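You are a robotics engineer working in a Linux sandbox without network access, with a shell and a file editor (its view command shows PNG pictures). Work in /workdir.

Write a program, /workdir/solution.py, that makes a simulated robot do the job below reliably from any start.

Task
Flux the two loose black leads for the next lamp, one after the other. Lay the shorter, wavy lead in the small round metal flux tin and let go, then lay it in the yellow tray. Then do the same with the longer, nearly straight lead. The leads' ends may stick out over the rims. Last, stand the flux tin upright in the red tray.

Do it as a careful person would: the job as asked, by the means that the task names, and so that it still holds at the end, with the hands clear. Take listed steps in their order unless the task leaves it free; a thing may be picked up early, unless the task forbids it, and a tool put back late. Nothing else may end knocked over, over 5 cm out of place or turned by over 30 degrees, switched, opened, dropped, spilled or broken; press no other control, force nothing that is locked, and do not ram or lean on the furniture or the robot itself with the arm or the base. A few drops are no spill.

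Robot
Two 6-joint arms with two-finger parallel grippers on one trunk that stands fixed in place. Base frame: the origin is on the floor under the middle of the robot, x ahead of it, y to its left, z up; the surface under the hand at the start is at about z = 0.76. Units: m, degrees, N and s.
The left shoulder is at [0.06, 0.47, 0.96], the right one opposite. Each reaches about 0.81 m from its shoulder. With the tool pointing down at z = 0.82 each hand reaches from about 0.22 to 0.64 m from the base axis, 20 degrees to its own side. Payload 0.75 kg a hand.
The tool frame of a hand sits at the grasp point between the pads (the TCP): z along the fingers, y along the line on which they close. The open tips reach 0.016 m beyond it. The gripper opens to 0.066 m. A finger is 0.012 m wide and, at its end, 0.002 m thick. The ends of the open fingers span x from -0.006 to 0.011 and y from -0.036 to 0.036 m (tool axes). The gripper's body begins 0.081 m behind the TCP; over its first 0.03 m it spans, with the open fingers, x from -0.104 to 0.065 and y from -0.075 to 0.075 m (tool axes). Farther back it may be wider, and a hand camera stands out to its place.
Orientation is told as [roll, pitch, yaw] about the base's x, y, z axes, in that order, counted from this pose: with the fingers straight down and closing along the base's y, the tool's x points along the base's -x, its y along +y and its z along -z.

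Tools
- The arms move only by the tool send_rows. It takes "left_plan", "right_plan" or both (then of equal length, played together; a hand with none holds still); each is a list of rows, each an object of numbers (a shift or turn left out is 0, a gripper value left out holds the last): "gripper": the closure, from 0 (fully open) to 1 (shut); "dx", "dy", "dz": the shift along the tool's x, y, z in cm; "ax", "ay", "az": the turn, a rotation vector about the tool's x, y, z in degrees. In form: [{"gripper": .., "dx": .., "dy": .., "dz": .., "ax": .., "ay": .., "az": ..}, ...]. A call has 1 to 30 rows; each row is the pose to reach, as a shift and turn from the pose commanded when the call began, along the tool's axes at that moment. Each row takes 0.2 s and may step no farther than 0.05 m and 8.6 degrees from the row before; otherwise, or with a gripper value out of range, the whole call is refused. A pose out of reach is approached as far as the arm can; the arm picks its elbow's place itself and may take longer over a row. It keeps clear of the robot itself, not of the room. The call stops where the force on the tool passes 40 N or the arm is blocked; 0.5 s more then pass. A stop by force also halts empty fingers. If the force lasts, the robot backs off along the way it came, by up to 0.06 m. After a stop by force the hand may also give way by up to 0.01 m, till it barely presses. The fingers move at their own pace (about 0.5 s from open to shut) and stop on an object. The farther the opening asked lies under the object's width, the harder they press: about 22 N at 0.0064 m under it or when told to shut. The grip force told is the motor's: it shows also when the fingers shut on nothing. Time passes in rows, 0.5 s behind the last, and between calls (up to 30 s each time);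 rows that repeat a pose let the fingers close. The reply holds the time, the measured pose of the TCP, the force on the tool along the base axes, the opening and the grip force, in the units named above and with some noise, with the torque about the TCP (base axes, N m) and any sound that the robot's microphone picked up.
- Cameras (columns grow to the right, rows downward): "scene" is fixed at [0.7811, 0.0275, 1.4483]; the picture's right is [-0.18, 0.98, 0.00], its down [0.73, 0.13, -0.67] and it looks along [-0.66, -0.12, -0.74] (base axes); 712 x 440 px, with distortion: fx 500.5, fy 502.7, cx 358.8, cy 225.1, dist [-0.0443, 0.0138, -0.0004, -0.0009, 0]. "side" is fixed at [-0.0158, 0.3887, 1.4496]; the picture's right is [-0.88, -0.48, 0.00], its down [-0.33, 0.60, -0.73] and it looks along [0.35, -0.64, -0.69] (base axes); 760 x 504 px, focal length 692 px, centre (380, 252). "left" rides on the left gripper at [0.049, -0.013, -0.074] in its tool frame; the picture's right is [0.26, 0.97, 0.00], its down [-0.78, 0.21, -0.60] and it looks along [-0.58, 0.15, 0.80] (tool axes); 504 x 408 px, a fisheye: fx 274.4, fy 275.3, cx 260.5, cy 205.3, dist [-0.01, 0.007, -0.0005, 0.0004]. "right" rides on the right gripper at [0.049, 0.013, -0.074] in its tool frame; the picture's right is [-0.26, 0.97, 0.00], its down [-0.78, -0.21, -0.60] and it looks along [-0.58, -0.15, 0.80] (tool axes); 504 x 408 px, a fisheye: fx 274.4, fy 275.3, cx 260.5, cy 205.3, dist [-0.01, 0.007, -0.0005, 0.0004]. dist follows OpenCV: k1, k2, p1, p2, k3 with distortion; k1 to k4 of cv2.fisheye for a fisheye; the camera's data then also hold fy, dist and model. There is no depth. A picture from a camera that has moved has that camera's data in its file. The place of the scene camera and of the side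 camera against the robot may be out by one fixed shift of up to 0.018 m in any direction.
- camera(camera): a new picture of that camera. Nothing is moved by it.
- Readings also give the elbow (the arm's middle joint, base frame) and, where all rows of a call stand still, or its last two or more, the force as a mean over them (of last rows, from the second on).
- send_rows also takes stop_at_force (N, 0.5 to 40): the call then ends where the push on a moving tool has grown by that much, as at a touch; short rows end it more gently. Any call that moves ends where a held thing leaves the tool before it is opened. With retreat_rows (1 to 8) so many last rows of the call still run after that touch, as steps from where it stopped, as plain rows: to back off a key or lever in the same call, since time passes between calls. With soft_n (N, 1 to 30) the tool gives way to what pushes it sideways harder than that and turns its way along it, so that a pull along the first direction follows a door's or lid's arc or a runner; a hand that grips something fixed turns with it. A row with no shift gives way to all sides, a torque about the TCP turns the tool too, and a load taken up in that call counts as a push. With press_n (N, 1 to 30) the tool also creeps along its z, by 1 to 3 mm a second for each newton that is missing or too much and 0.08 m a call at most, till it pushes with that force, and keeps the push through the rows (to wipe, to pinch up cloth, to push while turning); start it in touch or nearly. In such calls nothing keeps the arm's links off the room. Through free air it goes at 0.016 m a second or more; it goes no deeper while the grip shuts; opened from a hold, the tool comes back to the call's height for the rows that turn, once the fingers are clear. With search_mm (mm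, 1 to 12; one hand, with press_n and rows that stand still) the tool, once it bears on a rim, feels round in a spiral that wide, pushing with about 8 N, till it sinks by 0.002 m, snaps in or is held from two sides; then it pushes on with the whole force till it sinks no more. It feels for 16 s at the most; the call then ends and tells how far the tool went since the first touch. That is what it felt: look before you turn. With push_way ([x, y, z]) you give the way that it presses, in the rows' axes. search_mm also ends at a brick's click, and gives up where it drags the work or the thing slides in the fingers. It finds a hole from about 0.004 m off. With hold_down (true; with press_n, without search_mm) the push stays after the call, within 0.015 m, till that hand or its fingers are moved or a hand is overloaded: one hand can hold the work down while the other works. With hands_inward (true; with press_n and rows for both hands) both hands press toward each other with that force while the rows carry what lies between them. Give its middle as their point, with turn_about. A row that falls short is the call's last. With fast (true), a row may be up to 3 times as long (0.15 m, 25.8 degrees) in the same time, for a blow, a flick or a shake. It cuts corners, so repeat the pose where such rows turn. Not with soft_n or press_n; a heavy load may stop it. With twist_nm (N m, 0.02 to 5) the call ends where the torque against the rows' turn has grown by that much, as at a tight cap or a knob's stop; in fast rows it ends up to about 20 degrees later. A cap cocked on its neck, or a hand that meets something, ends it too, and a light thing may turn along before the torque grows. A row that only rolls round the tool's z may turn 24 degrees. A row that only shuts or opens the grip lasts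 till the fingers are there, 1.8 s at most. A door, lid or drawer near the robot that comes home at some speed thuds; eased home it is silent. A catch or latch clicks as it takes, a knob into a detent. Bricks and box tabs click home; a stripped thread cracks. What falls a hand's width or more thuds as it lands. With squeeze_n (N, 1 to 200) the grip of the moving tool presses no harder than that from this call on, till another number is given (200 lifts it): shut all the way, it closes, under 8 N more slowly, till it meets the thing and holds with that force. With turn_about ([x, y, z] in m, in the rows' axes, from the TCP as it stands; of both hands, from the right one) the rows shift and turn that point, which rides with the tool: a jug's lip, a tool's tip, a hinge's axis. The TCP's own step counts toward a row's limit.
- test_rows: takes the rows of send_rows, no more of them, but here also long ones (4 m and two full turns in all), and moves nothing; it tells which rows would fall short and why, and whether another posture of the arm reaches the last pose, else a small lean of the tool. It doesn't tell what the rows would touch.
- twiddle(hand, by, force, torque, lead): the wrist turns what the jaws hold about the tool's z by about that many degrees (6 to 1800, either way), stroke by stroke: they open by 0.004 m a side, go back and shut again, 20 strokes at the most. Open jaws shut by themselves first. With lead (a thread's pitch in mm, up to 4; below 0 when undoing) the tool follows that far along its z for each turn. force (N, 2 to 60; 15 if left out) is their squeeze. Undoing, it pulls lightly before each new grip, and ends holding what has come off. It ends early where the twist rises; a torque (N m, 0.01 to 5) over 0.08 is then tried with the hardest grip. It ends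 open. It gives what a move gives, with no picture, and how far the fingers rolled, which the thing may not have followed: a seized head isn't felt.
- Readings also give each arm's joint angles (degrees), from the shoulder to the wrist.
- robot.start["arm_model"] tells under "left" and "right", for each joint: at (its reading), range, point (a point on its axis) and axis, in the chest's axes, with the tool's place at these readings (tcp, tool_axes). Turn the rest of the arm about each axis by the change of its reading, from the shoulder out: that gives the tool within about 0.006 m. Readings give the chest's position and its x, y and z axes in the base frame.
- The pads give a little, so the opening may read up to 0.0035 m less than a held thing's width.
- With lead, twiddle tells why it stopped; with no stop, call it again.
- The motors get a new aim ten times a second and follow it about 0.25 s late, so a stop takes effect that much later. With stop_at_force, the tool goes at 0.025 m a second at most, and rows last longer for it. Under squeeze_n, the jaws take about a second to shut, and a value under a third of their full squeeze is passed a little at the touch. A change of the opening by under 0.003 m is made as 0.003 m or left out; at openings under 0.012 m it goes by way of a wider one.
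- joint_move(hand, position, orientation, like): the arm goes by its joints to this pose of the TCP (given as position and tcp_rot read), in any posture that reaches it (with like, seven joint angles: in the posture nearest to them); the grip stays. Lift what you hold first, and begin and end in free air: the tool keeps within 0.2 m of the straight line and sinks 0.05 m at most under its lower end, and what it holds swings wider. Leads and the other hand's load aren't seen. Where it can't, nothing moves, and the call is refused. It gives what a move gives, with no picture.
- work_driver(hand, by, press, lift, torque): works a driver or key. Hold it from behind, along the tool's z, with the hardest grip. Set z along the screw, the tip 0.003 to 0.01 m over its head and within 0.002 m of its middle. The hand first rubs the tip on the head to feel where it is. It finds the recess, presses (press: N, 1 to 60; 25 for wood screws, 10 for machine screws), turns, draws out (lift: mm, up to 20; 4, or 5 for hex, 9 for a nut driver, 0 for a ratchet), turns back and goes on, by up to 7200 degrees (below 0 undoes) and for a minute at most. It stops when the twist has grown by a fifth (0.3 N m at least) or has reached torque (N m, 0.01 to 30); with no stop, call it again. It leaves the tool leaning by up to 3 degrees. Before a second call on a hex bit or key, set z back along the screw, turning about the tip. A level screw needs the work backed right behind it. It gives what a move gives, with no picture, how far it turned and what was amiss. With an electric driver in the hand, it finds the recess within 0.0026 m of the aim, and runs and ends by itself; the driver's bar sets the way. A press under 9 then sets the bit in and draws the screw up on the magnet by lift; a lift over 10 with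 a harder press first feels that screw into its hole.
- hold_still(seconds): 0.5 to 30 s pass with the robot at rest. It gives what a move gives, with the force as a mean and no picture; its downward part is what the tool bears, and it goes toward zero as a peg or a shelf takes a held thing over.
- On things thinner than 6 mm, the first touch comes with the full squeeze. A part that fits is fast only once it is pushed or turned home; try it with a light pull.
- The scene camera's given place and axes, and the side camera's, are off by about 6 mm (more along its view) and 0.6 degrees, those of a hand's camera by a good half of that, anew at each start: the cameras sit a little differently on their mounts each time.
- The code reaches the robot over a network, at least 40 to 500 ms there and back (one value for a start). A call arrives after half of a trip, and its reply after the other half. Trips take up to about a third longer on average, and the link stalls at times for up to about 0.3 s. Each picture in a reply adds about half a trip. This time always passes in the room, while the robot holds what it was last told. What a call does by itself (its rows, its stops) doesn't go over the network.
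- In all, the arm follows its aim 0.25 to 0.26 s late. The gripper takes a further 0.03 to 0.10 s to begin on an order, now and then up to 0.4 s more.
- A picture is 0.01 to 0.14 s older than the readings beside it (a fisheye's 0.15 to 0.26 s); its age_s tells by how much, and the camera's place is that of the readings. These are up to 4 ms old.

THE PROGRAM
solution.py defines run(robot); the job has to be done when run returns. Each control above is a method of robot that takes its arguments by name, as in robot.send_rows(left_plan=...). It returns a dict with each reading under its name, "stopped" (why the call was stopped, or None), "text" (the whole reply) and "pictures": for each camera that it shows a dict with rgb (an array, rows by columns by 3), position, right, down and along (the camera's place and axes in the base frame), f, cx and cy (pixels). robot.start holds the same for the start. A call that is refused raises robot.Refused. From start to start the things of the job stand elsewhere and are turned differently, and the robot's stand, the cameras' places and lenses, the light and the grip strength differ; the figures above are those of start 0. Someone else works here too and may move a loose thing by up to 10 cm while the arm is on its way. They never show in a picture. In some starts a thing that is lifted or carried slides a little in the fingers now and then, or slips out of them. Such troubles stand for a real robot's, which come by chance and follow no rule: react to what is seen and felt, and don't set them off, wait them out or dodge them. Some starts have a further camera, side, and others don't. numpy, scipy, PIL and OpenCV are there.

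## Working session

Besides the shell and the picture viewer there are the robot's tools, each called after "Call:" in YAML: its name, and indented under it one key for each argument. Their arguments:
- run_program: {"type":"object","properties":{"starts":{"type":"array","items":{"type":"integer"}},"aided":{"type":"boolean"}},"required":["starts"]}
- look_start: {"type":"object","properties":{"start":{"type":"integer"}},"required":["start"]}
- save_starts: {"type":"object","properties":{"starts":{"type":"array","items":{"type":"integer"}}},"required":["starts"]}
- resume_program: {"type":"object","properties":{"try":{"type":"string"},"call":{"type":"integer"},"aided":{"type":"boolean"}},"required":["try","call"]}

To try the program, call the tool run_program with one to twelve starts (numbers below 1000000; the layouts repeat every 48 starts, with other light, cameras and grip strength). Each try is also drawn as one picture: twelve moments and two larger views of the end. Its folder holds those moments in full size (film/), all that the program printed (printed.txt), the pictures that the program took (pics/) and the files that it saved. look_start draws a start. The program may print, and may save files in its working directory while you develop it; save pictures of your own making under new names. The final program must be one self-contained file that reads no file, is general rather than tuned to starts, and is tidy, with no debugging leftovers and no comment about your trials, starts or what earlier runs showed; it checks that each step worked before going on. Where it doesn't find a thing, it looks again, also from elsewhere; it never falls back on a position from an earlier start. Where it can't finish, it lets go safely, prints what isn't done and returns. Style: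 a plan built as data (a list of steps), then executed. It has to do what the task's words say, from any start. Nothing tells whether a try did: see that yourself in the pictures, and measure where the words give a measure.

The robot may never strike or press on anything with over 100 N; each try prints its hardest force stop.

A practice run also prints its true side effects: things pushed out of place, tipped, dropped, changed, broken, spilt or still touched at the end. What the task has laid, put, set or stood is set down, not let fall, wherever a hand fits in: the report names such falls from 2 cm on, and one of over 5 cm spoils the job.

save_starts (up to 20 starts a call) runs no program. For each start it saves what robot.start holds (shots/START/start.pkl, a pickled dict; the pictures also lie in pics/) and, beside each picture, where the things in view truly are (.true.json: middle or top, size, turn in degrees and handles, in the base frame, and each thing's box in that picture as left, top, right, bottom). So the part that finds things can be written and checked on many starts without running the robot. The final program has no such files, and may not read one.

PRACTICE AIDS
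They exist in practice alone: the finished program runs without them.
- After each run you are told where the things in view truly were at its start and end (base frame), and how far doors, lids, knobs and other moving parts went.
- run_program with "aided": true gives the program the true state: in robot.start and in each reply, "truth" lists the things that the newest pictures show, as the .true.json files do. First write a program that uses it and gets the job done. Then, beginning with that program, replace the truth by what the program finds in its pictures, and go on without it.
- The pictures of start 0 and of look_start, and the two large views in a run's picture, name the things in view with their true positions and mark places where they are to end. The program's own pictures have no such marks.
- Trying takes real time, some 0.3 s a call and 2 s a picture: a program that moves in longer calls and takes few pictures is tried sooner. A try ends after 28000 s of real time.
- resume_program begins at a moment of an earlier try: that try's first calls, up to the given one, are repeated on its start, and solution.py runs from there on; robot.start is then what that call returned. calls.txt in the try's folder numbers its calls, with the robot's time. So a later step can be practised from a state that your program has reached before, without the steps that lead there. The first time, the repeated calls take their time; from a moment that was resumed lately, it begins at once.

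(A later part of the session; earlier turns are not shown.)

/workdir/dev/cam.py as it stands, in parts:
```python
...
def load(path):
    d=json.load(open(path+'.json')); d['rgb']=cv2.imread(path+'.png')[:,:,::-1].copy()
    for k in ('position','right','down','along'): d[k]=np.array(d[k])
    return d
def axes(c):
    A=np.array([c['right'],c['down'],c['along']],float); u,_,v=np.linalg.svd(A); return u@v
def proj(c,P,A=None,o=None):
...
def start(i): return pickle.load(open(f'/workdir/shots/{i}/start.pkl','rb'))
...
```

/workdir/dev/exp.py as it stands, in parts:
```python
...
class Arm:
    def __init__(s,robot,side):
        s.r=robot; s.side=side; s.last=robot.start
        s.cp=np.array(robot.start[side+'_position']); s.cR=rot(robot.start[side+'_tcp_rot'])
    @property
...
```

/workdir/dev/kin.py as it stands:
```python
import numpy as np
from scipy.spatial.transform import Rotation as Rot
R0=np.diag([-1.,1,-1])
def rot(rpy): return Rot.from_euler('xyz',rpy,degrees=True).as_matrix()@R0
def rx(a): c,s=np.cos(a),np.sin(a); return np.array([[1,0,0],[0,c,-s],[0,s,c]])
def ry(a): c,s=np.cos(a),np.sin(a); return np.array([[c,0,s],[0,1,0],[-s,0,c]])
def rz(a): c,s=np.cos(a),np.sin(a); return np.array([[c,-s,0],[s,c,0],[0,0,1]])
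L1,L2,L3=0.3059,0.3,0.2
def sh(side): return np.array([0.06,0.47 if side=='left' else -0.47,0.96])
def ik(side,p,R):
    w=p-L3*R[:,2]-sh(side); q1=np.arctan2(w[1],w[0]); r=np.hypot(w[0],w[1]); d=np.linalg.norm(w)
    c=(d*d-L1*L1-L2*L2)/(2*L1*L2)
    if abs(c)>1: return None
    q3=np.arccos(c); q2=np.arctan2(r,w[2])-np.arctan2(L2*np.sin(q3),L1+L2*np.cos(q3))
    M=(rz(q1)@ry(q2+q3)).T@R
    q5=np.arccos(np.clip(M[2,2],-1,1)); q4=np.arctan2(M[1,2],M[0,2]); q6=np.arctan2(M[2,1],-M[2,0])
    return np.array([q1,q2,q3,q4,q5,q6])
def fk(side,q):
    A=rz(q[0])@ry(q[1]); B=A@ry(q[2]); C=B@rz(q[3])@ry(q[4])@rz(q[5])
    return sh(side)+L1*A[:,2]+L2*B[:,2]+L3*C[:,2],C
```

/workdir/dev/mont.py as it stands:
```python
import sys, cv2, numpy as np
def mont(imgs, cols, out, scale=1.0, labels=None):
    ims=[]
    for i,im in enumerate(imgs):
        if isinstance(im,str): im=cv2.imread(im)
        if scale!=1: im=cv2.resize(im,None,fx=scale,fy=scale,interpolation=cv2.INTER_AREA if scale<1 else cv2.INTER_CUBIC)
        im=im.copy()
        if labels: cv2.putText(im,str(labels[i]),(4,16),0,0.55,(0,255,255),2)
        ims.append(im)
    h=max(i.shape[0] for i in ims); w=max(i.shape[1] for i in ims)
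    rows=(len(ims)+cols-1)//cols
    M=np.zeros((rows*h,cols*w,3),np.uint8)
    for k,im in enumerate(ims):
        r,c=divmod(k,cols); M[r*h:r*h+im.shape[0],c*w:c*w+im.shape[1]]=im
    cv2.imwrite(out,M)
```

```bash
cd /workdir; cat > dev/an1.py <<'E'
import sys,pickle; sys.path.insert(0,'dev')
from kin import *
np.set_printoptions(precision=2,suppress=True,linewidth=200)
import matplotlib
E
python3 - <<'E'
import sys,pickle; sys.path.insert(0,'/workdir/dev')
from kin import *
np.set_printoptions(precision=2,suppress=True,linewidth=200)
log=pickle.load(open('/workdir/runs/005_start0/log.pkl','rb'))
prev=None
for e in log[37:74]:
    qc=np.degrees(ik(e['side'],e['cp'],e['cR'])); qm=np.degrees(ik(e['side'],e['p'],e['R']))
    dq=qc-prev if prev is not None else qc*0; prev=qc
    print(f"{e['tag']:5s}",'dq',dq[[0,1,2,4,5]].round(1),'err',qm-qc,'mm',((e['p']-e['cp'])*1000).round(1),e['F'])
print(qm,e['J'])
E
```

```text
base  dq [-0.  0.  0.  0. -0.] err [ 0.13 -0.91  1.05  0.51 -0.34 -0.28] mm [1.4 3.5 3.2] [-11.4, 21.0, -1.5]
z     dq [ 0.   1.8  2.6 -4.4 -0. ] err [ 0.11 -0.43 -0.76  0.42  0.59 -0.2 ] mm [ 3.3 -0.9  7.9] [3.3, -4.5, 6.0]
still dq [0. 0. 0. 0. 0.] err [ 0.08 -0.41 -0.56  0.42  0.37 -0.23] mm [ 3.  -0.8  6.7] [2.1, -1.4, 4.8]
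z     dq [ 0.  -1.8 -2.6  4.4  0. ] err [ 0.08  1.44  0.27  0.4  -0.   -0.2 ] mm [  0.1   4.  -14.9] [-3.5, 7.1, -7.5]
z     dq [ 0.  -1.2 -3.5  4.8 -0. ] err [ 0.05  2.12 -0.12  0.39  0.2  -0.19] mm [  0.4   3.  -19.4] [-1.4, 3.1, -8.0]
still dq [0. 0. 0. 0. 0.] err [ 0.03  2.07 -0.28  0.39  0.31 -0.21] mm [  0.4   2.6 -18.1] [-0.8, 2.2, -6.4]
z     dq [ 0.   1.2  3.5 -4.8  0. ] err [ 0.05  0.81 -0.87  0.4   0.56 -0.23] mm [ 2.   0.2 -3.2] [8.4, -15.8, 3.2]
up    dq [ 0.  -0.2 -0.4  0.6 -0. ] err [ 0.04  1.   -0.34  0.4  -0.06 -0.23] mm [ 1.7  0.6 -7.7] [3.2, -4.6, -2.0]
up    dq [ 0.  -0.2 -0.4  0.6 -0. ] err [ 0.02  1.2   0.1   0.4  -0.09 -0.25] mm [  0.5   2.3 -11.8] [-4.9, 6.7, -5.7]
up    dq [ 0.  -0.2 -0.5  0.6  0. ] err [ 0.05  1.4  -0.16  0.4   0.16 -0.21] mm [  0.8   2.4 -12.4] [-5.0, 10.4, -6.3]
up    dq [ 0.  -0.2 -0.5  0.6 -0. ] err [ 0.03  1.47  0.14  0.4  -0.01 -0.23] mm [  0.2   2.9 -14.6] [-3.9, 7.4, -7.2]
up    dq [ 0.  -0.2 -0.5  0.6  0. ] err [ 0.03  1.63 -0.13  0.4   0.21 -0.23] mm [  0.4   2.6 -14.7] [-3.7, 8.5, -6.8]
up    dq [ 0.  -0.1 -0.5  0.7 -0. ] err [ 0.04  1.77  0.14  0.39 -0.1  -0.21] mm [  0.4   2.8 -17.4] [2.4, -2.0, -6.8]
up    dq [ 0.  -0.1 -0.5  0.7  0. ] err [ 0.01  1.93 -0.03  0.39  0.11 -0.24] mm [  0.1   2.7 -18. ] [-3.3, 4.8, -8.2]
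up    dq [ 0.  -0.1 -0.5  0.7  0. ] err [ 0.02  2.04 -0.22  0.39  0.28 -0.22] mm [  0.3   2.6 -18.1] [-2.6, 4.3, -8.2]
down  dq [ 0.   0.1  0.5 -0.7 -0. ] err [ 0.01  1.8  -0.56  0.39  0.46 -0.23] mm [  0.7   1.7 -14.1] [12.5, -23.1, -0.2]
down  dq [ 0.   0.1  0.5 -0.7 -0. ] err [-0.01  1.64 -0.41  0.4   0.27 -0.16] mm [  0.6   1.5 -13.4] [13.9, -24.5, 0.7]
down  dq [ 0.   0.1  0.5 -0.7  0. ] err [-0.03  1.53 -0.81  0.4   0.58 -0.18] mm [  0.8   0.8 -10.3] [11.7, -19.7, 0.7]
down  dq [ 0.   0.2  0.5 -0.6 -0. ] err [-0.03  1.3  -0.68  0.4   0.38 -0.19] mm [ 1.   0.5 -8.8] [11.6, -19.7, 2.3]
down  dq [ 0.   0.2  0.5 -0.6  0. ] err [-0.04  1.16 -0.73  0.4   0.47 -0.21] mm [ 0.9  0.4 -7.2] [11.3, -17.9, 2.4]
down  dq [ 0.   0.2  0.5 -0.6 -0. ] err [-0.02  0.99 -0.56  0.4   0.37 -0.19] mm [ 1.   0.7 -6.5] [10.4, -16.0, 3.2]
down  dq [ 0.   0.2  0.4 -0.6  0. ] err [-0.03  0.79 -0.5   0.4   0.31 -0.2 ] mm [ 1.   0.5 -4.9] [9.4, -16.0, 2.8]
down  dq [ 0.   0.2  0.4 -0.6  0. ] err [-0.03  0.49 -0.32  0.41  0.13 -0.21] mm [ 1.1  0.3 -3. ] [7.1, -13.2, 4.1]
rand  dq [-1.5 -0.6 -1.5 -0.9  2.7] err [ 0.07  1.07  0.48  0.28  0.49 -0.35] mm [ -1.    5.4 -12.8] [-5.1, 8.5, -5.1]
rand  dq [ 2.3  5.7 -3.4  0.4 -1.5] err [-0.18 -0.34  0.04  0.34  0.11  0.  ] mm [-0.5 -0.3  3. ] [-14.6, 24.0, -1.4]
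rand  dq [-0.8 -7.9  6.   1.6  0. ] err [ 0.08  1.93 -0.68  0.09 -0.15 -0.12] mm [  1.6  -0.5 -14.6] [13.2, -22.2, -0.8]
rand  dq [ -1.6  -0.    9.4 -10.2   3.2] err [ 0.2   1.44 -0.51  0.2   0.35 -0.25] mm [  1.6   2.4 -10.6] [11.9, -19.2, -1.2]
rand  dq [  2.1   8.8 -16.6   8.5   0. ] err [-0.18 -0.85  1.19  0.51 -0.72 -0.2 ] mm [-0.7  1.1  2.2] [-14.4, 22.8, -0.8]
rand  dq [  1.   -6.2  12.3  -3.4 -12.5] err [-0.13  2.16 -0.95  0.21  0.48 -0.02] mm [ -1.    0.8 -15.2] [13.3, -22.6, -2.5]
rand  dq [  0.7   1.1 -11.8  11.4   4.9] err [-0.14  1.05  0.62 -0.04 -0.44 -0.25] mm [ -2.5   1.2 -13.1] [-6.4, 9.7, -6.0]
rand  dq [-1.  -3.4  5.8 -7.9 -4.3] err [ 0.07  1.9  -0.56 -0.09  0.23  0.18] mm [  0.    0.6 -15.2] [15.7, -25.1, 0.1]
rand  dq [-0.3  1.1  2.6  1.3  0.2] err [ 0.17  0.7  -1.21  0.25 -0.05 -0.14] mm [ 4.5 -2.9 -0.4] [5.8, -9.1, 1.6]
rand  dq [ 1.6  0.1 -3.8  1.6 15. ] err [-0.12  0.79  0.01  0.4   0.05 -0.2 ] mm [-0.4  1.1 -7.5] [-8.2, 13.4, -6.3]
rand  dq [-2.7  2.5  4.  -7.  -6.8] err [ 0.17 -0.38 -0.54  0.14  0.29  0.22] mm [ 2.9 -0.9  6.3] [2.0, -3.1, 5.8]
rand  dq [ -1.5  -5.8   6.6  -0.2 -12.6] err [ 0.18  1.9  -0.42  0.19  0.05  0.11] mm [  1.5   2.2 -15.1] [12.4, -21.5, -1.6]
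rand  dq [  2.6   7.8 -14.4   5.1   8.3] err [-0.21 -0.8   1.05  0.38 -0.48 -0.7 ] mm [-1.5  1.1  2.3] [-13.1, 22.7, -1.3]
rand  dq [-3.8 -2.7  6.8 -5.4  0.8] err [ 0.2   1.92 -0.37  0.15  0.17 -0.19] mm [  1.1   3.1 -16.4] [13.6, -25.0, -2.5]
[-62.87  56.55  48.87   2.64  73.8   -2.91] [62.9, 45.4, 0.0, 60.0, -2.6, 73.9, 2.9]
```

```bash
cd /workdir; python3 - <<'E'
import sys,pickle; sys.path.insert(0,'/workdir/dev')
from kin import *
np.set_printoptions(precision=2,suppress=True,linewidth=200)
for st in (0,5,9):
  log=pickle.load(open(f'/workdir/runs/005_start{st}/log.pkl','rb'))
  for b in range(6):
    L=log[b*37:(b+1)*37] if len(log)==222 else None
    n=len(log)//6; L=log[b*n:(b+1)*n]
    qc=np.array([np.degrees(ik(e['side'],e['cp'],e['cR'])) for e in L]); qm=np.array([np.degrees(ik(e['side'],e['p'],e['R'])) for e in L])
    err=(qm-qc)[1:]; dm=np.diff(qm,axis=0); dc=np.diff(qc,axis=0)
    s=f"{st} {L[0]['side'][0]} r={np.linalg.norm((L[0]['cp']-sh(L[0]['side']))[:2]):.2f}"
    for j in range(6):
        m=(abs(dm[:,j])>(0.3 if j!=3 else 0.15))
        X=np.c_[np.ones(m.sum()),-np.sign(dm[m,j]),-dm[m,j]]
        if m.sum()<4: s+=' | --'; continue
        c=np.linalg.lstsq(X,err[m,j],rcond=None)[0]; s+=f" | {c[0]:5.2f} {c[1]:4.2f} {c[2]:5.3f} ({(X@c-err[m,j]).std():.2f})"
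    print(s)
E
```

```text
0 l r=0.36 | -0.00 0.12 -0.012 (0.13) |  0.08 0.94 0.009 (0.11) |  0.06 0.46 0.026 (0.14) | -0.06 0.10 0.023 (0.16) |  0.02 0.31 0.009 (0.13) | -0.02 0.26 -0.010 (0.22)
0 l r=0.54 | -0.01 0.08 0.045 (0.03) |  0.72 1.02 0.065 (0.20) | -0.22 0.22 0.054 (0.27) |  0.23 0.04 0.036 (0.10) |  0.15 0.14 0.027 (0.20) | -0.11 0.21 -0.000 (0.14)AttributeError: 'NoneType' object has no attribute 'degrees'

The above exception was the direct cause of the following exception:

Traceback (most recent call last):
  File "<stdin>", line 9, in <module>
TypeError: loop of ufunc does not support argument 0 of type NoneType which has no callable degrees method
```

```bash
cd /workdir; python3 - <<'E'
import sys,pickle; sys.path.insert(0,'/workdir/dev')
from kin import *
np.set_printoptions(precision=2,suppress=True,linewidth=200)
def IK(*a):
    q=ik(*a); return np.full(6,np.nan) if q is None else np.degrees(q)
for st in (0,5,9):
  log=pickle.load(open(f'/workdir/runs/005_start{st}/log.pkl','rb'))
  for b in range(6):
    n=len(log)//6; L=log[b*n:(b+1)*n]
    qc=np.array([IK(e['side'],e['cp'],e['cR']) for e in L]); qm=np.array([IK(e['side'],e['p'],e['R']) for e in L])
    err=(qm-qc)[1:]; dm=np.diff(qm,axis=0); dc=np.diff(qc,axis=0)
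    s=f"{st} {L[0]['side'][0]} r={np.linalg.norm((L[0]['cp']-sh(L[0]['side']))[:2]):.2f}"
    for j in range(6):
        m=(abs(dm[:,j])>(0.3 if j!=3 else 0.15))&np.isfinite(err[:,j])
        X=np.c_[np.ones(m.sum()),-np.sign(dm[m,j]),-dm[m,j]]
        if m.sum()<4: s+=' | --'; continue
        c=np.linalg.lstsq(X,err[m,j],rcond=None)[0]; s+=f" | {c[0]:5.2f} {c[1]:4.2f} {c[2]:5.3f} ({(X@c-err[m,j]).std():.2f})"
    print(s, np.isnan(qc[:,0]).sum())
log=pickle.load(open(f'/workdir/runs/005_start0/log.pkl','rb'))
for e in log[97:111]: print(e['tag'],IK(e['side'],e['cp'],e['cR'])[[1,2,4]],IK(e['side'],e['p'],e['R'])[[1,2,4]],((e['p']-e['cp'])*1000).round(1),e['stop'])
E
```

```text
0 l r=0.36 | -0.00 0.12 -0.012 (0.13) |  0.08 0.94 0.009 (0.11) |  0.06 0.46 0.026 (0.14) | -0.06 0.10 0.023 (0.16) |  0.02 0.31 0.009 (0.13) | -0.02 0.26 -0.010 (0.22) 0
0 l r=0.54 | -0.01 0.08 0.045 (0.03) |  0.72 1.02 0.065 (0.20) | -0.22 0.22 0.054 (0.27) |  0.23 0.04 0.036 (0.10) |  0.15 0.14 0.027 (0.20) | -0.11 0.21 -0.000 (0.14) 0
0 l r=0.57 | -0.00 0.12 0.028 (0.07) |  0.97 1.27 -0.004 (0.30) | -0.20 0.44 0.009 (0.41) |  0.01 0.06 0.047 (0.08) |  0.05 0.20 0.023 (0.31) |  0.06 0.40 -0.008 (0.13) 2
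0 r r=0.36 | -0.05 0.13 0.057 (0.09) |  0.07 1.08 0.011 (0.08) |  0.14 0.52 0.020 (0.18) |  0.18 0.11 0.044 (0.13) | -0.16 0.35 0.006 (0.17) | -0.08 0.21 0.011 (0.19) 0
0 r r=0.54 | -0.04 0.15 -0.016 (0.06) |  0.74 1.27 0.010 (0.16) | -0.04 0.43 0.036 (0.25) | -0.12 0.10 -0.008 (0.10) |  0.10 0.28 0.031 (0.14) |  0.04 0.05 0.031 (0.13) 0
0 r r=0.57 |  0.07 0.15 -0.005 (0.05) |  0.56 1.56 -0.024 (0.49) |  0.16 0.66 -0.024 (0.74) |  0.20 0.01 0.049 (0.25) | -0.17 0.39 -0.016 (0.43) | -0.02 0.19 0.011 (0.23) 1
5 l r=0.36 | -0.07 0.17 0.020 (0.12) |  0.13 1.00 0.015 (0.17) |  0.02 0.43 0.043 (0.24) |  0.14 0.11 0.024 (0.16) | -0.02 0.20 0.044 (0.23) | -0.10 0.18 0.010 (0.31) 0
5 l r=0.54 | -0.06 0.18 -0.008 (0.05) |  0.71 1.13 0.061 (0.17) |  0.05 0.37 0.040 (0.30) |  0.43 -0.02 0.084 (0.11) |  0.03 0.19 0.027 (0.20) | -0.14 0.17 0.009 (0.10) 0
5 l r=0.57 |  0.30 0.11 0.020 (0.10) | -1.23 0.16 0.268 (1.02) |  1.96 0.99 0.018 (2.71) | -0.64 0.31 -0.025 (0.29) | -1.05 0.50 0.021 (1.64) |  1.00 0.39 -0.022 (0.36) 1
5 r r=0.36 | -0.13 0.25 0.004 (0.08) |  0.16 0.99 -0.017 (0.10) |  0.08 0.47 0.005 (0.14) |  0.06 0.18 0.055 (0.07) | -0.03 0.29 -0.001 (0.16) | -0.21 0.21 0.011 (0.13) 0
5 r r=0.54 |  0.02 0.10 0.018 (0.11) |  0.93 1.48 -0.083 (0.29) | -0.16 0.65 -0.025 (0.54) | -0.18 0.23 -0.026 (0.16) |  0.06 0.35 -0.014 (0.38) | -0.01 0.16 0.016 (0.15) 0
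5 r r=0.57 | -0.28 0.21 -0.037 (0.11) | -0.12 -0.55 0.027 (2.48) |  2.45 1.59 -0.193 (4.49) |  0.11 0.19 0.000 (0.14) | -1.51 0.36 -0.140 (2.99) |  2.34 0.46 -0.025 (2.08) 1
9 l r=0.36 |  0.02 0.07 0.071 (0.16) |  0.19 1.02 0.020 (0.09) |  0.06 0.34 0.022 (0.15) | -0.34 0.02 0.036 (0.15) |  0.02 0.26 0.015 (0.18) |  0.15 0.08 0.027 (0.18) 0
9 l r=0.54 | -0.03 0.10 0.027 (0.10) |  0.71 1.43 -0.033 (0.20) | -0.20 0.42 0.004 (0.41) | -0.12 0.12 0.034 (0.13) |  0.23 0.23 0.011 (0.30) | -0.07 0.20 0.014 (0.17) 0
9 l r=0.57 |  0.02 0.20 0.006 (0.07) |  1.09 1.43 -0.019 (0.28) | -0.07 0.36 -0.006 (0.54) | -0.19 0.18 -0.000 (0.11) |  0.07 0.14 0.012 (0.34) | -0.04 0.30 0.003 (0.12) 0
9 r r=0.36 |  0.05 0.14 0.047 (0.13) |  0.11 0.86 0.018 (0.14) |  0.02 0.47 -0.001 (0.15) |  0.06 0.13 0.020 (0.14) | -0.04 0.33 0.006 (0.14) |  0.01 0.29 -0.003 (0.19) 0
9 r r=0.54 |  0.07 0.20 -0.058 (0.08) |  0.98 1.22 -0.017 (0.18) | -0.41 0.43 0.000 (0.35) | -0.29 0.09 0.035 (0.14) |  0.23 0.27 -0.002 (0.24) |  0.10 0.46 -0.013 (0.16) 0
9 r r=0.57 | -0.05 0.16 -0.021 (0.06) |  1.14 1.16 -0.043 (0.62) | -0.90 0.46 -0.037 (0.53) |  0.05 0.05 0.077 (0.12) |  0.49 0.26 -0.016 (0.36) | -0.02 0.30 0.000 (0.11) 0
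rand [65.22 29.77 85.79] [64.57 30.35 86.18] [-0.3  3.1  3.5] None
rand [nan nan nan] [ 75.     3.48 100.92] [-0.6  0.2  2.4] None
rand [66.53 17.06 93.49] [69.29 15.3  94.69] [  0.1   2.1 -19.1] None
rand [61.79 28.69 87.11] [63.75 28.16 87.52] [ -1.7   1.  -17. ] None
rand [67.56 19.27 94.41] [66.97 19.76 94.24] [-1.2 -0.6  3.5] None
rand [56.24 40.9  84.22] [58.22 40.3  84.72] [  0.1   2.5 -15.8] None
rand [57.52 37.05 85.02] [58.18 37.55 84.88] [ 0.   2.9 -9.1] None
rand [60.22 32.   86.93] [60.01 31.76 87.16] [-0.1 -0.4  3.3] None
rand [62.39 35.03 84.11] [62.57 33.85 84.72] [-0.3 -3.5  4.3] None
rand [62.34 25.35 90.47] [62.52 25.02 90.87] [ 0.6  1.1 -0.1] None
rand [63.76 22.78 94.95] [63.5  22.68 94.97] [2.  0.9 3. ] None
rand [64.09 32.31 83.29] [63.48 31.98 83.53] [-0.4 -2.3  7.8] None
rand [60.68 36.79 86.36] [62.86 35.93 86.37] [ -0.6  -0.3 -16.8] None
rand [nan nan nan] [ 73.03   2.82 105.73] [0.9 1.6 2.8] None
```

```bash
cd /workdir; python3 - <<'E'
import sys; sys.path.insert(0,'dev')
from mont import *; from cam import *; from kin import *
s=start(5)
c=s['pictures']['right']; p=np.array(s['right_position']); R=rot(s['right_tcp_rot'])
print('cam in tool',R.T@(c['position']-p),(axes(c)@R).round(3))
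ims=[]
g=lambda im:(255*(im/255.)**0.6).astype(np.uint8)
for im in (c['rgb'][:,:,::-1],cv2.imread('runs/004_start0/pics/034_right.png')):
    im=cv2.resize(g(im),None,fx=1.9,fy=1.9,interpolation=cv2.INTER_CUBIC)
    for x in range(0,504,50): cv2.line(im,(int(x*1.9),0),(int(x*1.9),8),(0,0,255)); cv2.putText(im,str(x),(int(x*1.9),20),0,0.4,(0,0,255))
    for y in range(0,408,50): cv2.line(im,(0,int(y*1.9)),(8,int(y*1.9)),(0,0,255)); cv2.putText(im,str(y),(10,int(y*1.9)+4),0,0.4,(0,0,255))
    ims.append(im)
for im,w in zip(ims,(0.0659,0.0261)):
  for sg in (1,-1):
    for x in (-0.006,0.006,0.011):
        uv=proj(c,p+R@[x,sg*w/2,0.016]); cv2.circle(im,tuple(int(v*1.9+0.45) for v in uv),2,(0,255,0),-1)
mont(ims,2,'dev/m.png')
E
```

```text
cam in tool [ 0.04849198  0.01284042 -0.07377812] [[-0.254  0.967 -0.   ]
 [-0.776 -0.204 -0.597]
 [-0.577 -0.152  0.802]]
```

View /workdir/dev/m.png

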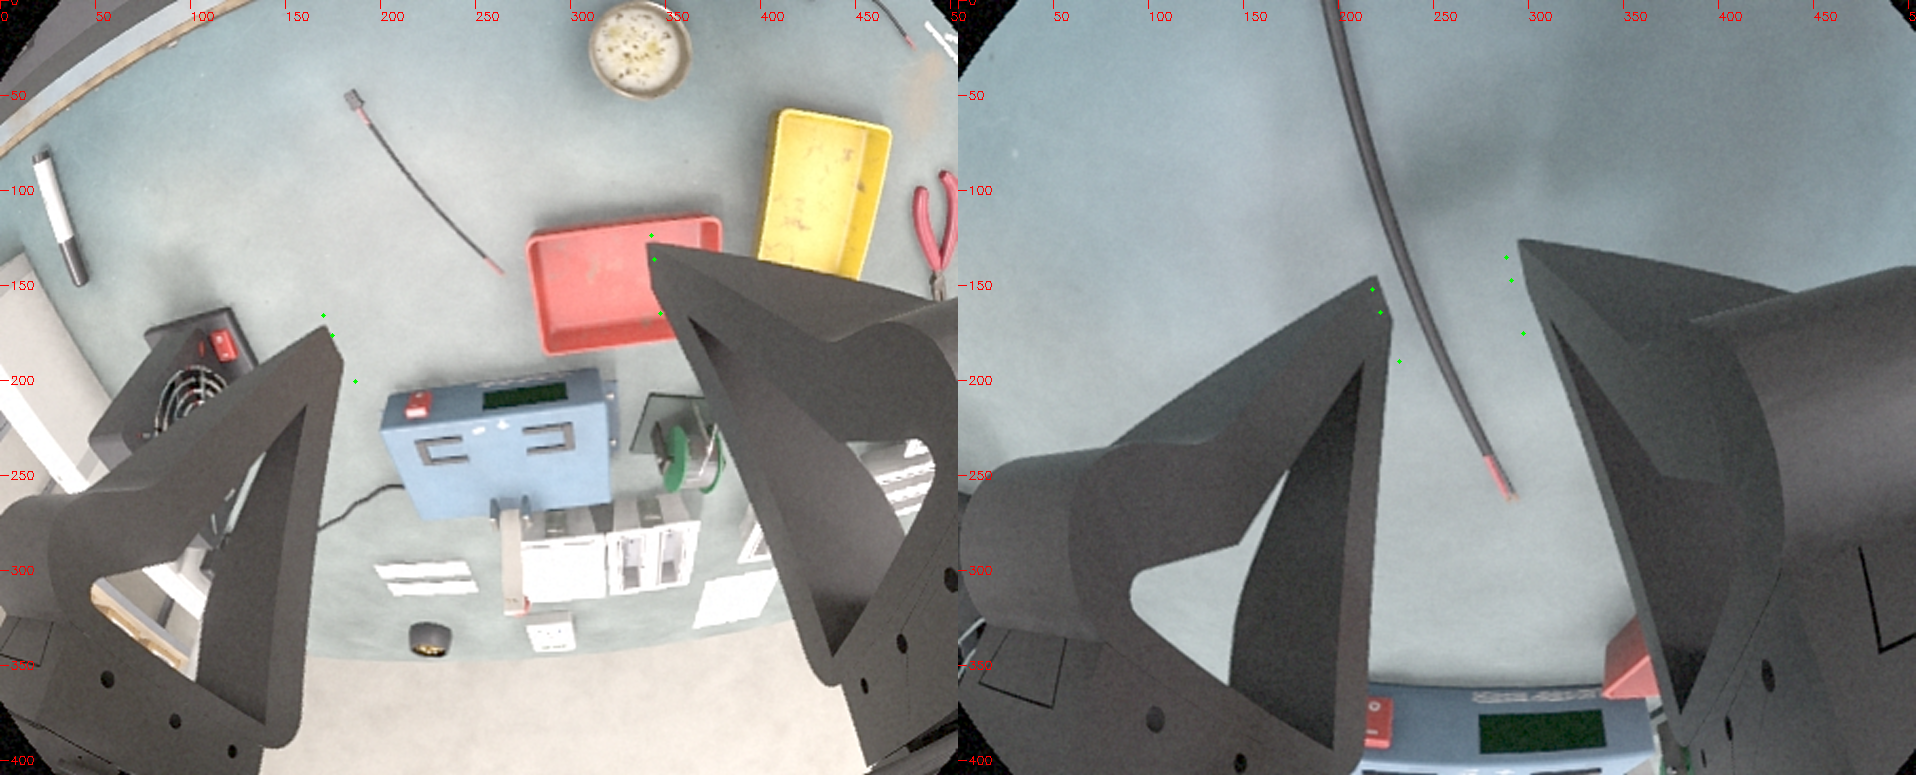

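```bash
cd /workdir; mkdir -p src; cat > src/a_head.py <<'E'
"""Flux two leads in a tin, lay them in the yellow tray, and stand the tin in the red tray."""
from dataclasses import dataclass, field

import cv2
import numpy as np
from scipy.ndimage import map_coordinates
from scipy.optimize import least_squares, minimize
from scipy.spatial.transform import Rotation

BENCH = 0.76
UP = np.array([0.0, 0.0, 1.0])
TOOL_DOWN = np.diag([-1.0, 1.0, -1.0])
TIP = 0.016
MAX_OPENING = 0.066


def turn(axis, degrees):
    """Rotation matrix about a coordinate axis (0, 1, 2)."""
    c, s = np.cos(np.radians(degrees)), np.sin(np.radians(degrees))
    i, j = (axis + 1) % 3, (axis + 2) % 3
    matrix = np.eye(3)
    matrix[i, i] = matrix[j, j] = c
    matrix[i, j], matrix[j, i] = -s, s
    return matrix


def unit(vector):
    return vector / (np.linalg.norm(vector, axis=-1, keepdims=True) + 1e-12)


def heading(vector):
    return np.degrees(np.arctan2(vector[1], vector[0]))


def wrap(degrees, period=360.0):
    return (degrees + period / 2) % period - period / 2


@dataclass
class Pose:
    p: np.ndarray
    R: np.ndarray

    def __matmul__(self, other):
        return Pose(self.p + self.R @ other.p, self.R @ other.R)

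    def inverse(self):
        return Pose(-self.R.T @ self.p, self.R.T)

    def apply(self, points):
        return np.asarray(points) @ self.R.T + self.p

    def shifted(self, shift):
        return Pose(self.p + shift, self.R)

    def raised(self, height):
        return self.shifted(height * UP)


class Failed(Exception):
    """An attempt went wrong; the step may be tried again."""
E
cat > dev/arm0.py <<'E'
exec(open('/workdir/src/a_head.py').read())
class Arm:
    PLAY = np.array([0.13, 1.1, 0.42, 0.1, 0.25, 0.22])
    def __init__(self, robot, side):
        self.robot, self.side = robot, side
        model = robot.start["arm_model"][side] if "arm_model" in robot.start else None
        self.shoulder=np.array([0.06,0.47 if side=='left' else -0.47,0.96]); self.links=(0.3059,0.3,0.2)
        self.read(robot.start)
        self.command = self.pose
        self.lag = {1: -self.PLAY.copy(), -1: self.PLAY.copy()}
    def read(self, reply):
        rpy = reply[self.side + "_tcp_rot"]
        self.pose = Pose(np.array(reply[self.side + "_position"]), Rotation.from_euler("xyz", rpy, degrees=True).as_matrix() @ TOOL_DOWN)
        self.force = np.array(reply[self.side + "_wrist_force"]); self.width = reply[self.side + "_width"]; self.reply=reply
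    def joints(self, pose):
        upper, fore, hand = self.links
        w = pose.p - hand * pose.R[:, 2] - self.shoulder
        elbow = np.arccos(np.clip((w @ w - upper**2 - fore**2) / (2 * upper * fore), -1, 1))
        lift = np.arctan2(np.hypot(w[0], w[1]), w[2]) - np.arctan2(fore * np.sin(elbow), upper + fore * np.cos(elbow))
        m = (turn(2, heading(w)) @ turn(1, np.degrees(lift + elbow))).T @ pose.R
        return np.array([heading(w), *np.degrees([lift, elbow, np.arctan2(m[1, 2], m[0, 2]), np.arccos(np.clip(m[2, 2], -1, 1)), np.arctan2(m[2, 1], -m[2, 0])])])
    def forward(self, q):
        upper = turn(2, q[0]) @ turn(1, q[1]); fore = upper @ turn(1, q[2]); hand = fore @ turn(2, q[3]) @ turn(1, q[4]) @ turn(2, q[5])
        return Pose(self.shoulder + sum(l * m[:, 2] for l, m in zip(self.links, (upper, fore, hand))), hand)
    def sag(self,q):
        r=self.links[0]*np.sin(np.radians(q[1]))+self.links[1]*np.sin(np.radians(q[1]+q[2]))
        return np.array([0,max(0,4*(r-0.34)),0,0,0,0])
    def send(self, poses, width=None, **kw):
        for k in range(0,len(poses),30):
            rows=[]
            for p in poses[k:k+30]:
                d=self.command.inverse()@p
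                r=dict(zip(('dx','dy','dz','ax','ay','az'),map(float,[*(100*d.p),*Rotation.from_matrix(d.R).as_rotvec(degrees=True)])))
                if width is not None: r['gripper']=float(np.clip(1-width/MAX_OPENING,0,1))
                rows.append(r)
            reply=self.robot.send_rows(**{self.side+'_plan':rows},**kw); self.read(reply)
            self.command=self.pose if reply['stopped'] else p
            if reply['stopped']: print('STOP',reply['stopped']); return
    def move(self, goal, width=None, step=0.022, learn=True):
        s=self.pose; w=Rotation.from_matrix(goal.R@s.R.T).as_rotvec(degrees=True)
        n=int(max(1,np.ceil(np.linalg.norm(goal.p-s.p)/step),np.ceil(np.linalg.norm(w)/5)))
        q0=q=self.joints(s); off=self.joints(self.command)-q; way=np.zeros(6); poses=[]
        for f in np.arange(1,n+1)/n:
            nq=self.joints(Pose(s.p+f*(goal.p-s.p),Rotation.from_rotvec(f*w,degrees=True).as_matrix()@s.R))
            d=wrap(nq-q); way=np.where(abs(d)>0.02,np.sign(d),way); q=nq
            off=np.where(way==0,off,-self.sag(q)-np.where(way>0,self.lag[1],self.lag[-1]))
            poses.append(self.forward(q+off))
        self.send(poses+poses[-1:]*2,width)
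        e=wrap(self.joints(self.pose)-q)
        if learn:
            m=way*wrap(q-q0)>0.1
            for sg in (1,-1): self.lag[sg]+=np.clip(e,-0.6,0.6)*m*np.where(way==sg,0.6,0.3)
        print(f'{self.side[0]} t={self.reply["t"]} n={n} goal',goal.p.round(3),'err mm',((self.pose.p-goal.p)*1000).round(1),'qerr',e.round(2),self.force)
def down(yaw,pitch=0): return turn(2,yaw)@turn(1,pitch)@TOOL_DOWN
E
cat > solution.py <<'E'
import sys,pickle; sys.path.insert(0,'/workdir/dev')
from arm0 import *
np.set_printoptions(suppress=True,linewidth=200)
def run(robot):
    T={t['name']:t for t in robot.start['truth']}
    A={s:Arm(robot,s) for s in ('left','right')}
    log=[]
    def snap(a,tag):
        r=robot.camera(camera=a.side); log.append(dict(tag=tag,side=a.side,pic=r['pictures'][a.side],p=a.pose.p,R=a.pose.R,w=a.width,truth=r.get('truth')))
    for side,name,dy in (('left','threaded housing wire',0),('right','connector lead',-12)):
        a=A[side]; o=A['right' if side=='left' else 'left']
        o.move(Pose(np.array([0.3,0.35*(1 if o.side=='left' else -1),1.0]),down(0)))
        c=np.array(T[name]['centre']); yaw=T[name]['yaw']+dy
        pref=-50 if side=='left' else 50
        yaw=pref+wrap(yaw-pref,180); R=down(yaw)
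        for h,dx,dyy in ((0.12,0.03,0),(0.09,0.03,0.035),(0.09,0.03,-0.035),(0.09,0.06,0),(0.09,0.02,0),(0.06,0.03,0)):
            a.move(Pose(c+UP*h-R[:,0]*(-dx)+R[:,1]*dyy,R),0.066); snap(a,name)
        for w in (0.045,0.03,0.02,0.01,0):
            a.send([a.command]*3,w); snap(a,'w')
        R=down(yaw+ (90 if yaw<pref else -90))
        for h,dx in ((0.11,0.0),(0.11,-0.04)):
            a.move(Pose(c+UP*h+R[:,0]*dx,R),0.066); snap(a,name)
        for d in ([0,0,-.03],[0,0,-.005],[0,0,.005],[.003,0,0],[-.003,0.002,0],[0,0,0.03],[0,0,-.03],[0,0,0.003],[0,0,-0.003]):
            a.move(a.pose.shifted(np.array(d)))
        a.move(a.pose.raised(0.1))
    pickle.dump(log,open('log.pkl','wb'))
E
```

```text
(no output)
```

Call:
run_program:
  starts: [13,14]
  aided: true

```text
start 13: the program ran to its end; ended at 87 s after 74 calls; force stops 0; side effects: none; picture: runs/006_start13/film.png
truly, at the start (base frame, m): threaded housing wire middle [0.279, 0.072, 0.765], turned -131.0 degrees; flux tin middle [0.333, -0.045, 0.771], turned 106.0 degrees; yellow parts tray middle [0.423, 0.078, 0.774], turned -18.0 degrees; connector lead middle [0.343, -0.233, 0.762], turned -78.0 degrees; red scrap tray middle [0.46, -0.08, 0.774], turned -90.0 degrees; board offcut middle [0.281, 0.213, 0.761], turned -124.0 degrees; board offcut middle [0.272, 0.231, 0.761], turned -96.0 degrees; insulation scrap middle [0.292, 0.262, 0.761], turned -122.0 degrees; board offcut middle [0.249, 0.249, 0.761], turned 173.0 degrees; long-nose pliers middle [0.474, 0.227, 0.766], turned -90.0 degrees; long-nose pliers handle middle [0.44, 0.235, 0.766], turned to 0.0 degrees (shut 14.0, open 0.0); insulation scrap middle [0.252, 0.277, 0.761], turned -144.0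 degrees; bag of black screws middle [0.424, 0.285, 0.773]; wire stripper middle [0.362, 0.312, 0.764], turned -88.0 degrees; wire stripper handle middle [0.297, 0.311, 0.765], turned to -0.0 degrees (shut 38.0, open 0.0); board offcut middle [0.273, 0.327, 0.761], turned -176.0 degrees
truly, at the end (base frame, m): threaded housing wire middle [0.279, 0.072, 0.765], turned -131.0 degrees; flux tin middle [0.333, -0.045, 0.771], turned 106.0 degrees; yellow parts tray middle [0.494, 0.092, 0.774], turned -18.0 degrees; connector lead middle [0.343, -0.233, 0.762], turned -78.0 degrees; red scrap tray middle [0.46, -0.08, 0.774], turned -90.0 degrees; tester switch middle [0.542, -0.26, 0.786], turned to -11.0 degrees (shut -11.0, open 11.0); wire stripper handle middle [0.297, 0.311, 0.765], turned to -0.0 degrees (shut 38.0, open 0.0); board offcut middle [0.273, 0.327, 0.761], turned -176.0 degrees; wire stripper middle [0.362, 0.312, 0.764], turned -88.0 degrees; soldering iron middle [0.426, 0.55, 0.861], turned 52.0 degrees; insulation scrap middle [0.252, 0.277, 0.761], turned -144.0 degrees; led strip middle [0.262, 0.439, 0.764], turned -88.0 degrees; insulation scrap middle [0.292, 0.262, 0.761], turned -122.0 degrees; led strip middle [0.278, 0.452, 0.766], turned -90.0 degrees; led strip middle [0.252, 0.44, 0.763], turned 94.0 degrees; fan switch middle [0.454, -0.42, 0.776], turned to -11.0 degrees (shut -11.0, open 11.0)
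truly, parts that move: long-nose pliers handle turns from 14 (shut) to 0 (open) degrees: 0 at the start, 0 to 0 on the way, 0 at the end; wire stripper handle turns from 38 (shut) to 0 (open) degrees: -0 at the start, -0 to -0 on the way, -0 at the end; fan rotor turns from 0 (shut) to 360 (open) degrees: 0.1 at the start, 0.1 to 0.1 on the way, 0.1 at the end; fan switch turns from -11 (shut) to 11 (open) degrees: -11 at the start, -11 to -11 on the way, -11 at the end; tester switch turns from -11 (shut) to 11 (open) degrees: -11 at the start, -11 to -11 on the way, -11 at the end
1.   1.1  4.7]
l t=43.9 n=5 goal [0.31  0.047 0.946] err mm [ 0.3 -0.1  0.2] qerr [ 0.02  0.04 -0.11 -0.    0.07  0.13] [ 3.  -5.6 -5.5]
l t=47.7 n=14 goal [0.3  0.35 1.  ] err mm [-0.9 -0.3  0.2] qerr [ 0.19 -0.43  0.36 -0.46 -0.37  0.49] [ 9.9 -5.2  0. ]
r t=52.5 n=19 goal [ 0.343 -0.263  0.882] err mm [-0.7 -0.2 -3.3] qerr [-0.16  0.52  0.03  0.42 -0.06 -0.5 ] [-10.9  -8.2   2.2]
r t=54.0 n=2 goal [ 0.308 -0.263  0.852] err mm [-0.3  1.6  0.2] qerr [ 0.09  0.18 -0.31  0.36  0.3  -0.35] [11.9  9.  -2.5]
r t=55.8 n=4 goal [ 0.378 -0.263  0.852] err mm [-1.2 -0.3 -0.5] qerr [ 0.03  0.12 -0.06  0.06  0.39 -0.  ] [-5.8 -3.1  3.1]
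r t=57.5 n=3 goal [ 0.343 -0.293  0.852] err mm [-0.8  0.1  0.7] qerr [ 0.14 -0.16  0.05 -0.11  0.16  0.21] [12.3  8.6 -2.6]
r t=59.0 n=2 goal [ 0.343 -0.253  0.852] err mm [-0.8  0.6 -0.7] qerr [ 0.2   0.08  0.05 -0.1  -0.07  0.46] [-10.8  -9.4   0.5]
r t=60.4 n=2 goal [ 0.343 -0.263  0.822] err mm [-0.2  0.9 -0.1] qerr [ 0.01  0.05 -0.05  0.31 -0.03 -0.11] [3.2 3.  6.8]
r t=72.4 n=19 goal [ 0.343 -0.233  0.872] err mm [ 1.5 -0.5  0.6] qerr [ 0.05 -0.07 -0.03 -0.58 -0.15  0.47] [ -1.7  -2.6 -10.6]
r t=73.9 n=2 goal [ 0.383 -0.233  0.872] err mm [ 0.  0. -1.] qerr [-0.12 -0.    0.23  0.28 -0.4   0.03] [-14.  -9.  -1.]
r t=75.4 n=2 goal [ 0.383 -0.233  0.841] err mm [ 0.4 -0.2  0. ] qerr [-0.07 -0.04  0.07  0.03 -0.17 -0.08] [4.2 2.  6.4]
r t=76.5 n=1 goal [ 0.383 -0.233  0.836] err mm [0.2 0.3 0.6] qerr [ 0.02 -0.02 -0.11 -0.    0.13  0.02] [4.8 2.1 5.5]
r t=77.7 n=1 goal [ 0.384 -0.233  0.842] err mm [-0.5  0.2 -1. ] qerr [ 0.05  0.19 -0.07  0.05  0.11  0.02] [-2.9 -2.6 -9.9]
r t=78.9 n=1 goal [ 0.386 -0.233  0.841] err mm [0.1 0.3 1. ] qerr [ 0.03 -0.07 -0.12 -0.    0.19 -0.07] [-13.2  -8.1  -1.1]
r t=80.0 n=1 goal [ 0.383 -0.23   0.842] err mm [ 1.  -0.9 -0.5] qerr [-0.17 -0.02  0.15 -0.04 -0.35 -0.45] [14.   9.1 -3.6]
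r t=81.4 n=2 goal [ 0.384 -0.231  0.871] err mm [0.4 0.5 0.3] qerr [ 0.01  0.19 -0.37  0.04  0.4  -0.01] [-1.5 -1.6 -9.4]
r t=82.8 n=2 goal [ 0.385 -0.231  0.841] err mm [-0.6  0.4  0.8] qerr [ 0.11 -0.05 -0.1  -0.03  0.29  0.03] [3.9 1.4 6.8]
r t=84.0 n=1 goal [ 0.384 -0.23   0.845] err mm [-0.2 -0.1  0.4] qerr [ 0.07 -0.09  0.05 -0.17  0.01  0.18] [ 0.4 -1.4 -9. ]
r t=85.1 n=1 goal [ 0.384 -0.23   0.843] err mm [-0.3  0.9 -0.5] qerr [ 0.12  0.03  0.08  0.03 -0.24  0.2 ] [ 1.  -0.3  4.6]
r t=87.1 n=5 goal [ 0.384 -0.23   0.942] err mm [-0.4 -0.3 -0.3] qerr [-0.06  0.03  0.02  0.13  0.11 -0.2 ] [ -3.   -1.1 -10.6]

start 14: the program ran to its end; ended at 87 s after 74 calls; force stops 0; side effects: none; picture: runs/006_start14/film.png
truly, at the start (base frame, m): threaded housing wire middle [0.285, 0.103, 0.765], turned -70.0 degrees; flux tin middle [0.249, -0.048, 0.771], turned -49.0 degrees; yellow parts tray middle [0.427, 0.104, 0.774], turned 15.0 degrees; connector lead middle [0.367, -0.226, 0.762], turned 34.0 degrees; red scrap tray middle [0.439, -0.043, 0.774], turned -164.0 degrees; board offcut middle [0.281, 0.213, 0.761], turned -124.0 degrees; board offcut middle [0.272, 0.231, 0.761], turned -96.0 degrees; insulation scrap middle [0.292, 0.262, 0.761], turned -122.0 degrees; board offcut middle [0.249, 0.249, 0.761], turned 173.0 degrees; long-nose pliers middle [0.474, 0.227, 0.766], turned -90.0 degrees; long-nose pliers handle middle [0.44, 0.235, 0.766], turned to 0.0 degrees (shut 14.0, open 0.0); insulation scrap middle [0.252, 0.277, 0.761], turned -144.0 degrees; bag of black screws middle [0.424, 0.285, 0.773]; wire stripper middle [0.362, 0.312, 0.764], turned -88.0 degrees; wire stripper handle middle [0.297, 0.311,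 0.765], turned to -0.0 degrees (shut 38.0, open 0.0); board offcut middle [0.273, 0.327, 0.761], turned -176.0 degrees
truly, at the end (base frame, m): threaded housing wire middle [0.285, 0.103, 0.765], turned -70.0 degrees; flux tin middle [0.249, -0.048, 0.771], turned -49.0 degrees; yellow parts tray middle [0.427, 0.104, 0.774], turned 15.0 degrees; connector lead middle [0.367, -0.226, 0.762], turned 34.0 degrees; red scrap tray middle [0.439, -0.043, 0.774], turned -164.0 degrees; wire stripper handle middle [0.297, 0.311, 0.765], turned to -0.0 degrees (shut 38.0, open 0.0); board offcut middle [0.273, 0.327, 0.761], turned -176.0 degrees; insulation scrap middle [0.266, 0.333, 0.761], turned -170.0 degrees; insulation scrap middle [0.245, 0.32, 0.761], turned -178.0 degrees; wire stripper middle [0.362, 0.312, 0.764], turned -88.0 degrees; soldering iron middle [0.426, 0.55, 0.861], turned 52.0 degrees; insulation scrap middle [0.252, 0.277, 0.761], turned -144.0 degrees; led strip middle [0.262, 0.439, 0.764], turned -88.0 degrees; insulation scrap middle [0.292, 0.262, 0.761], turned -122.0 degrees; led strip middle [0.278, 0.452, 0.766], turned -90.0 degrees; tester switch middle [0.542, -0.26, 0.786], turned to -11.0 degrees (shut -11.0, open 11.0)
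truly, parts that move: long-nose pliers handle turns from 14 (shut) to 0 (open) degrees: 0 at the start, 0 to 0 on the way, 0 at the end; wire stripper handle turns from 38 (shut) to 0 (open) degrees: -0 at the start, -0 to -0 on the way, -0 at the end; fan rotor turns from 0 (shut) to 360 (open) degrees: 0.1 at the start, 0.1 to 0.1 on the way, 0.1 at the end; fan switch turns from -11 (shut) to 11 (open) degrees: -11 at the start, -11 to -11 on the way, -11 at the end; tester switch turns from -11 (shut) to 11 (open) degrees: -11 at the start, -11 to -11 on the way, -11 at the end
.05] [-0.1  1.5  4.4]
l t=43.8 n=5 goal [0.322 0.119 0.944] err mm [0.7 1.  0.5] qerr [ 0.15 -0.1   0.05  0.    0.05 -0.05] [  0.3   0.8 -10.3]
l t=47.1 n=11 goal [0.3  0.35 1.  ] err mm [-2.  -0.7  2.2] qerr [ 0.08 -0.7   0.21 -0.55 -0.    0.19] [12.7 -7.4  1.8]
r t=49.7 n=8 goal [ 0.339 -0.237  0.882] err mm [-0.4  0.6 -1.5] qerr [ 0.15  0.42 -0.27 -0.08  0.29  0.1 ] [-9.7 -9.9  1.6]
r t=51.5 n=3 goal [ 0.326 -0.205  0.852] err mm [ 1.9  1.1 -1.5] qerr [-0.07  0.45 -0.35 -0.05 -0.19  0.26] [-1.3 -3.   2.5]
r t=53.5 n=4 goal [ 0.352 -0.27   0.852] err mm [-1.3  1.5 -0.7] qerr [ 0.14  0.07  0.07  0.41 -0.1  -0.12] [11.5  8.5 -5.3]
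r t=55.4 n=3 goal [ 0.311 -0.248  0.852] err mm [0.6 0.6 1.6] qerr [ 0.   -0.08 -0.29  0.    0.37  0.  ] [11.6  9.1 -4.3]
r t=57.0 n=2 goal [ 0.348 -0.233  0.852] err mm [-1.5 -0.7  0.8] qerr [ 0.03 -0.23  0.17  0.08  0.25 -0.02] [-11.8  -9.    0.7]
r t=58.6 n=2 goal [ 0.339 -0.237  0.822] err mm [ 0.3 -0.3 -0. ] qerr [-0.1  -0.05  0.09  0.09 -0.16 -0.26] [2.2 1.3 6.9]
r t=71.5 n=18 goal [ 0.367 -0.226  0.872] err mm [-0.9 -0.6 -1.3] qerr [ 0.02  0.14  0.08 -0.01  0.1   0.22] [-2.1 -0.4 -8.9]
r t=73.2 n=2 goal [ 0.352 -0.189  0.872] err mm [-0.2 -2.3 -0.5] qerr [-0.13 -0.31  0.61 -0.2  -0.44 -0.03] [-10.4 -11.2  -0.4]
r t=74.8 n=2 goal [ 0.352 -0.191  0.842] err mm [-0.2  1.7 -0.3] qerr [ 0.19  0.19 -0.25 -0.    0.06  0.29] [2.6 0.7 7. ]
r t=76.0 n=1 goal [ 0.352 -0.19   0.836] err mm [0.4 0.4 0.3] qerr [ 0.    0.05 -0.16  0.    0.11  0.  ] [ 2.  -0.1  6.3]
r t=77.3 n=1 goal [ 0.352 -0.189  0.842] err mm [-0.1  0.  -0.8] qerr [ 0.05  0.26 -0.25 -0.09  0.34  0.1 ] [-0.8 -1.3 -9.5]
r t=78.5 n=1 goal [ 0.355 -0.189  0.841] err mm [-0.8  1.5  2.6] qerr [ 0.22 -0.33 -0.05  0.02  0.16  0.21] [-10.   -9.1   1.6]
r t=79.7 n=1 goal [ 0.351 -0.186  0.843] err mm [-0.1 -0.1 -0.3] qerr [-0.03 -0.06  0.17  0.07 -0.24 -0.06] [12.1 11.4 -5.2]
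r t=81.2 n=2 goal [ 0.351 -0.186  0.873] err mm [0.1 0.4 0.6] qerr [ 0.05 -0.05 -0.05 -0.04  0.01  0.07] [-0.8 -1.2 -9.1]
r t=82.6 n=2 goal [ 0.351 -0.185  0.844] err mm [-0.5  0.4  0. ] qerr [ 0.09 -0.01  0.02 -0.   -0.01  0.09] [2.5 1.7 7. ]
r t=83.8 n=1 goal [ 0.351 -0.185  0.847] err mm [0.  0.2 0.1] qerr [-0.01 -0.06  0.08  0.07 -0.15 -0.04] [-0.5  0.4 -9.9]
r t=85.0 n=1 goal [ 0.351 -0.185  0.844] err mm [ 0.1 -0.2 -0.7] qerr [-0.03  0.07  0.05 -0.   -0.12 -0.03] [0.1 0.1 5.7]
r t=87.1 n=5 goal [ 0.351 -0.185  0.943] err mm [-0.1  0.2 -0.5] qerr [ 0.06  0.12 -0.08 -0.06  0.08  0.18] [-0.4 -1.3 -8.8]
```

```bash
cd /workdir; python3 - <<'E'
import sys; sys.path.insert(0,'dev')
from mont import *; from cam import *; from kin import *
log=pickle.load(open('runs/006_start13/log.pkl','rb'))
print([(i,e['side'][0],e['tag'][:4],e['w']) for i,e in enumerate(log)])
g=lambda im:(255*(im/255.)**0.6).astype(np.uint8)
ims=[]
for i in (18,19,20,21,22,23):
    im=g(log[i]['pic']['rgb'][:,:,::-1]).copy()
    ims.append(im)
mont(ims,3,'dev/m.png',1.25)
E
```

```text
[(0, 'l', 'thre', 0.066), (1, 'l', 'thre', 0.066), (2, 'l', 'thre', 0.066), (3, 'l', 'thre', 0.066), (4, 'l', 'thre', 0.066), (5, 'l', 'thre', 0.066), (6, 'l', 'w', 0.0449), (7, 'l', 'w', 0.03), (8, 'l', 'w', 0.0201), (9, 'l', 'w', 0.0099), (10, 'l', 'w', 0.0), (11, 'l', 'thre', 0.066), (12, 'l', 'thre', 0.066), (13, 'r', 'conn', 0.066), (14, 'r', 'conn', 0.066), (15, 'r', 'conn', 0.066), (16, 'r', 'conn', 0.066), (17, 'r', 'conn', 0.066), (18, 'r', 'conn', 0.066), (19, 'r', 'w', 0.0449), (20, 'r', 'w', 0.03), (21, 'r', 'w', 0.0201), (22, 'r', 'w', 0.0099), (23, 'r', 'w', 0.0), (24, 'r', 'conn', 0.066), (25, 'r', 'conn', 0.066)]
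```

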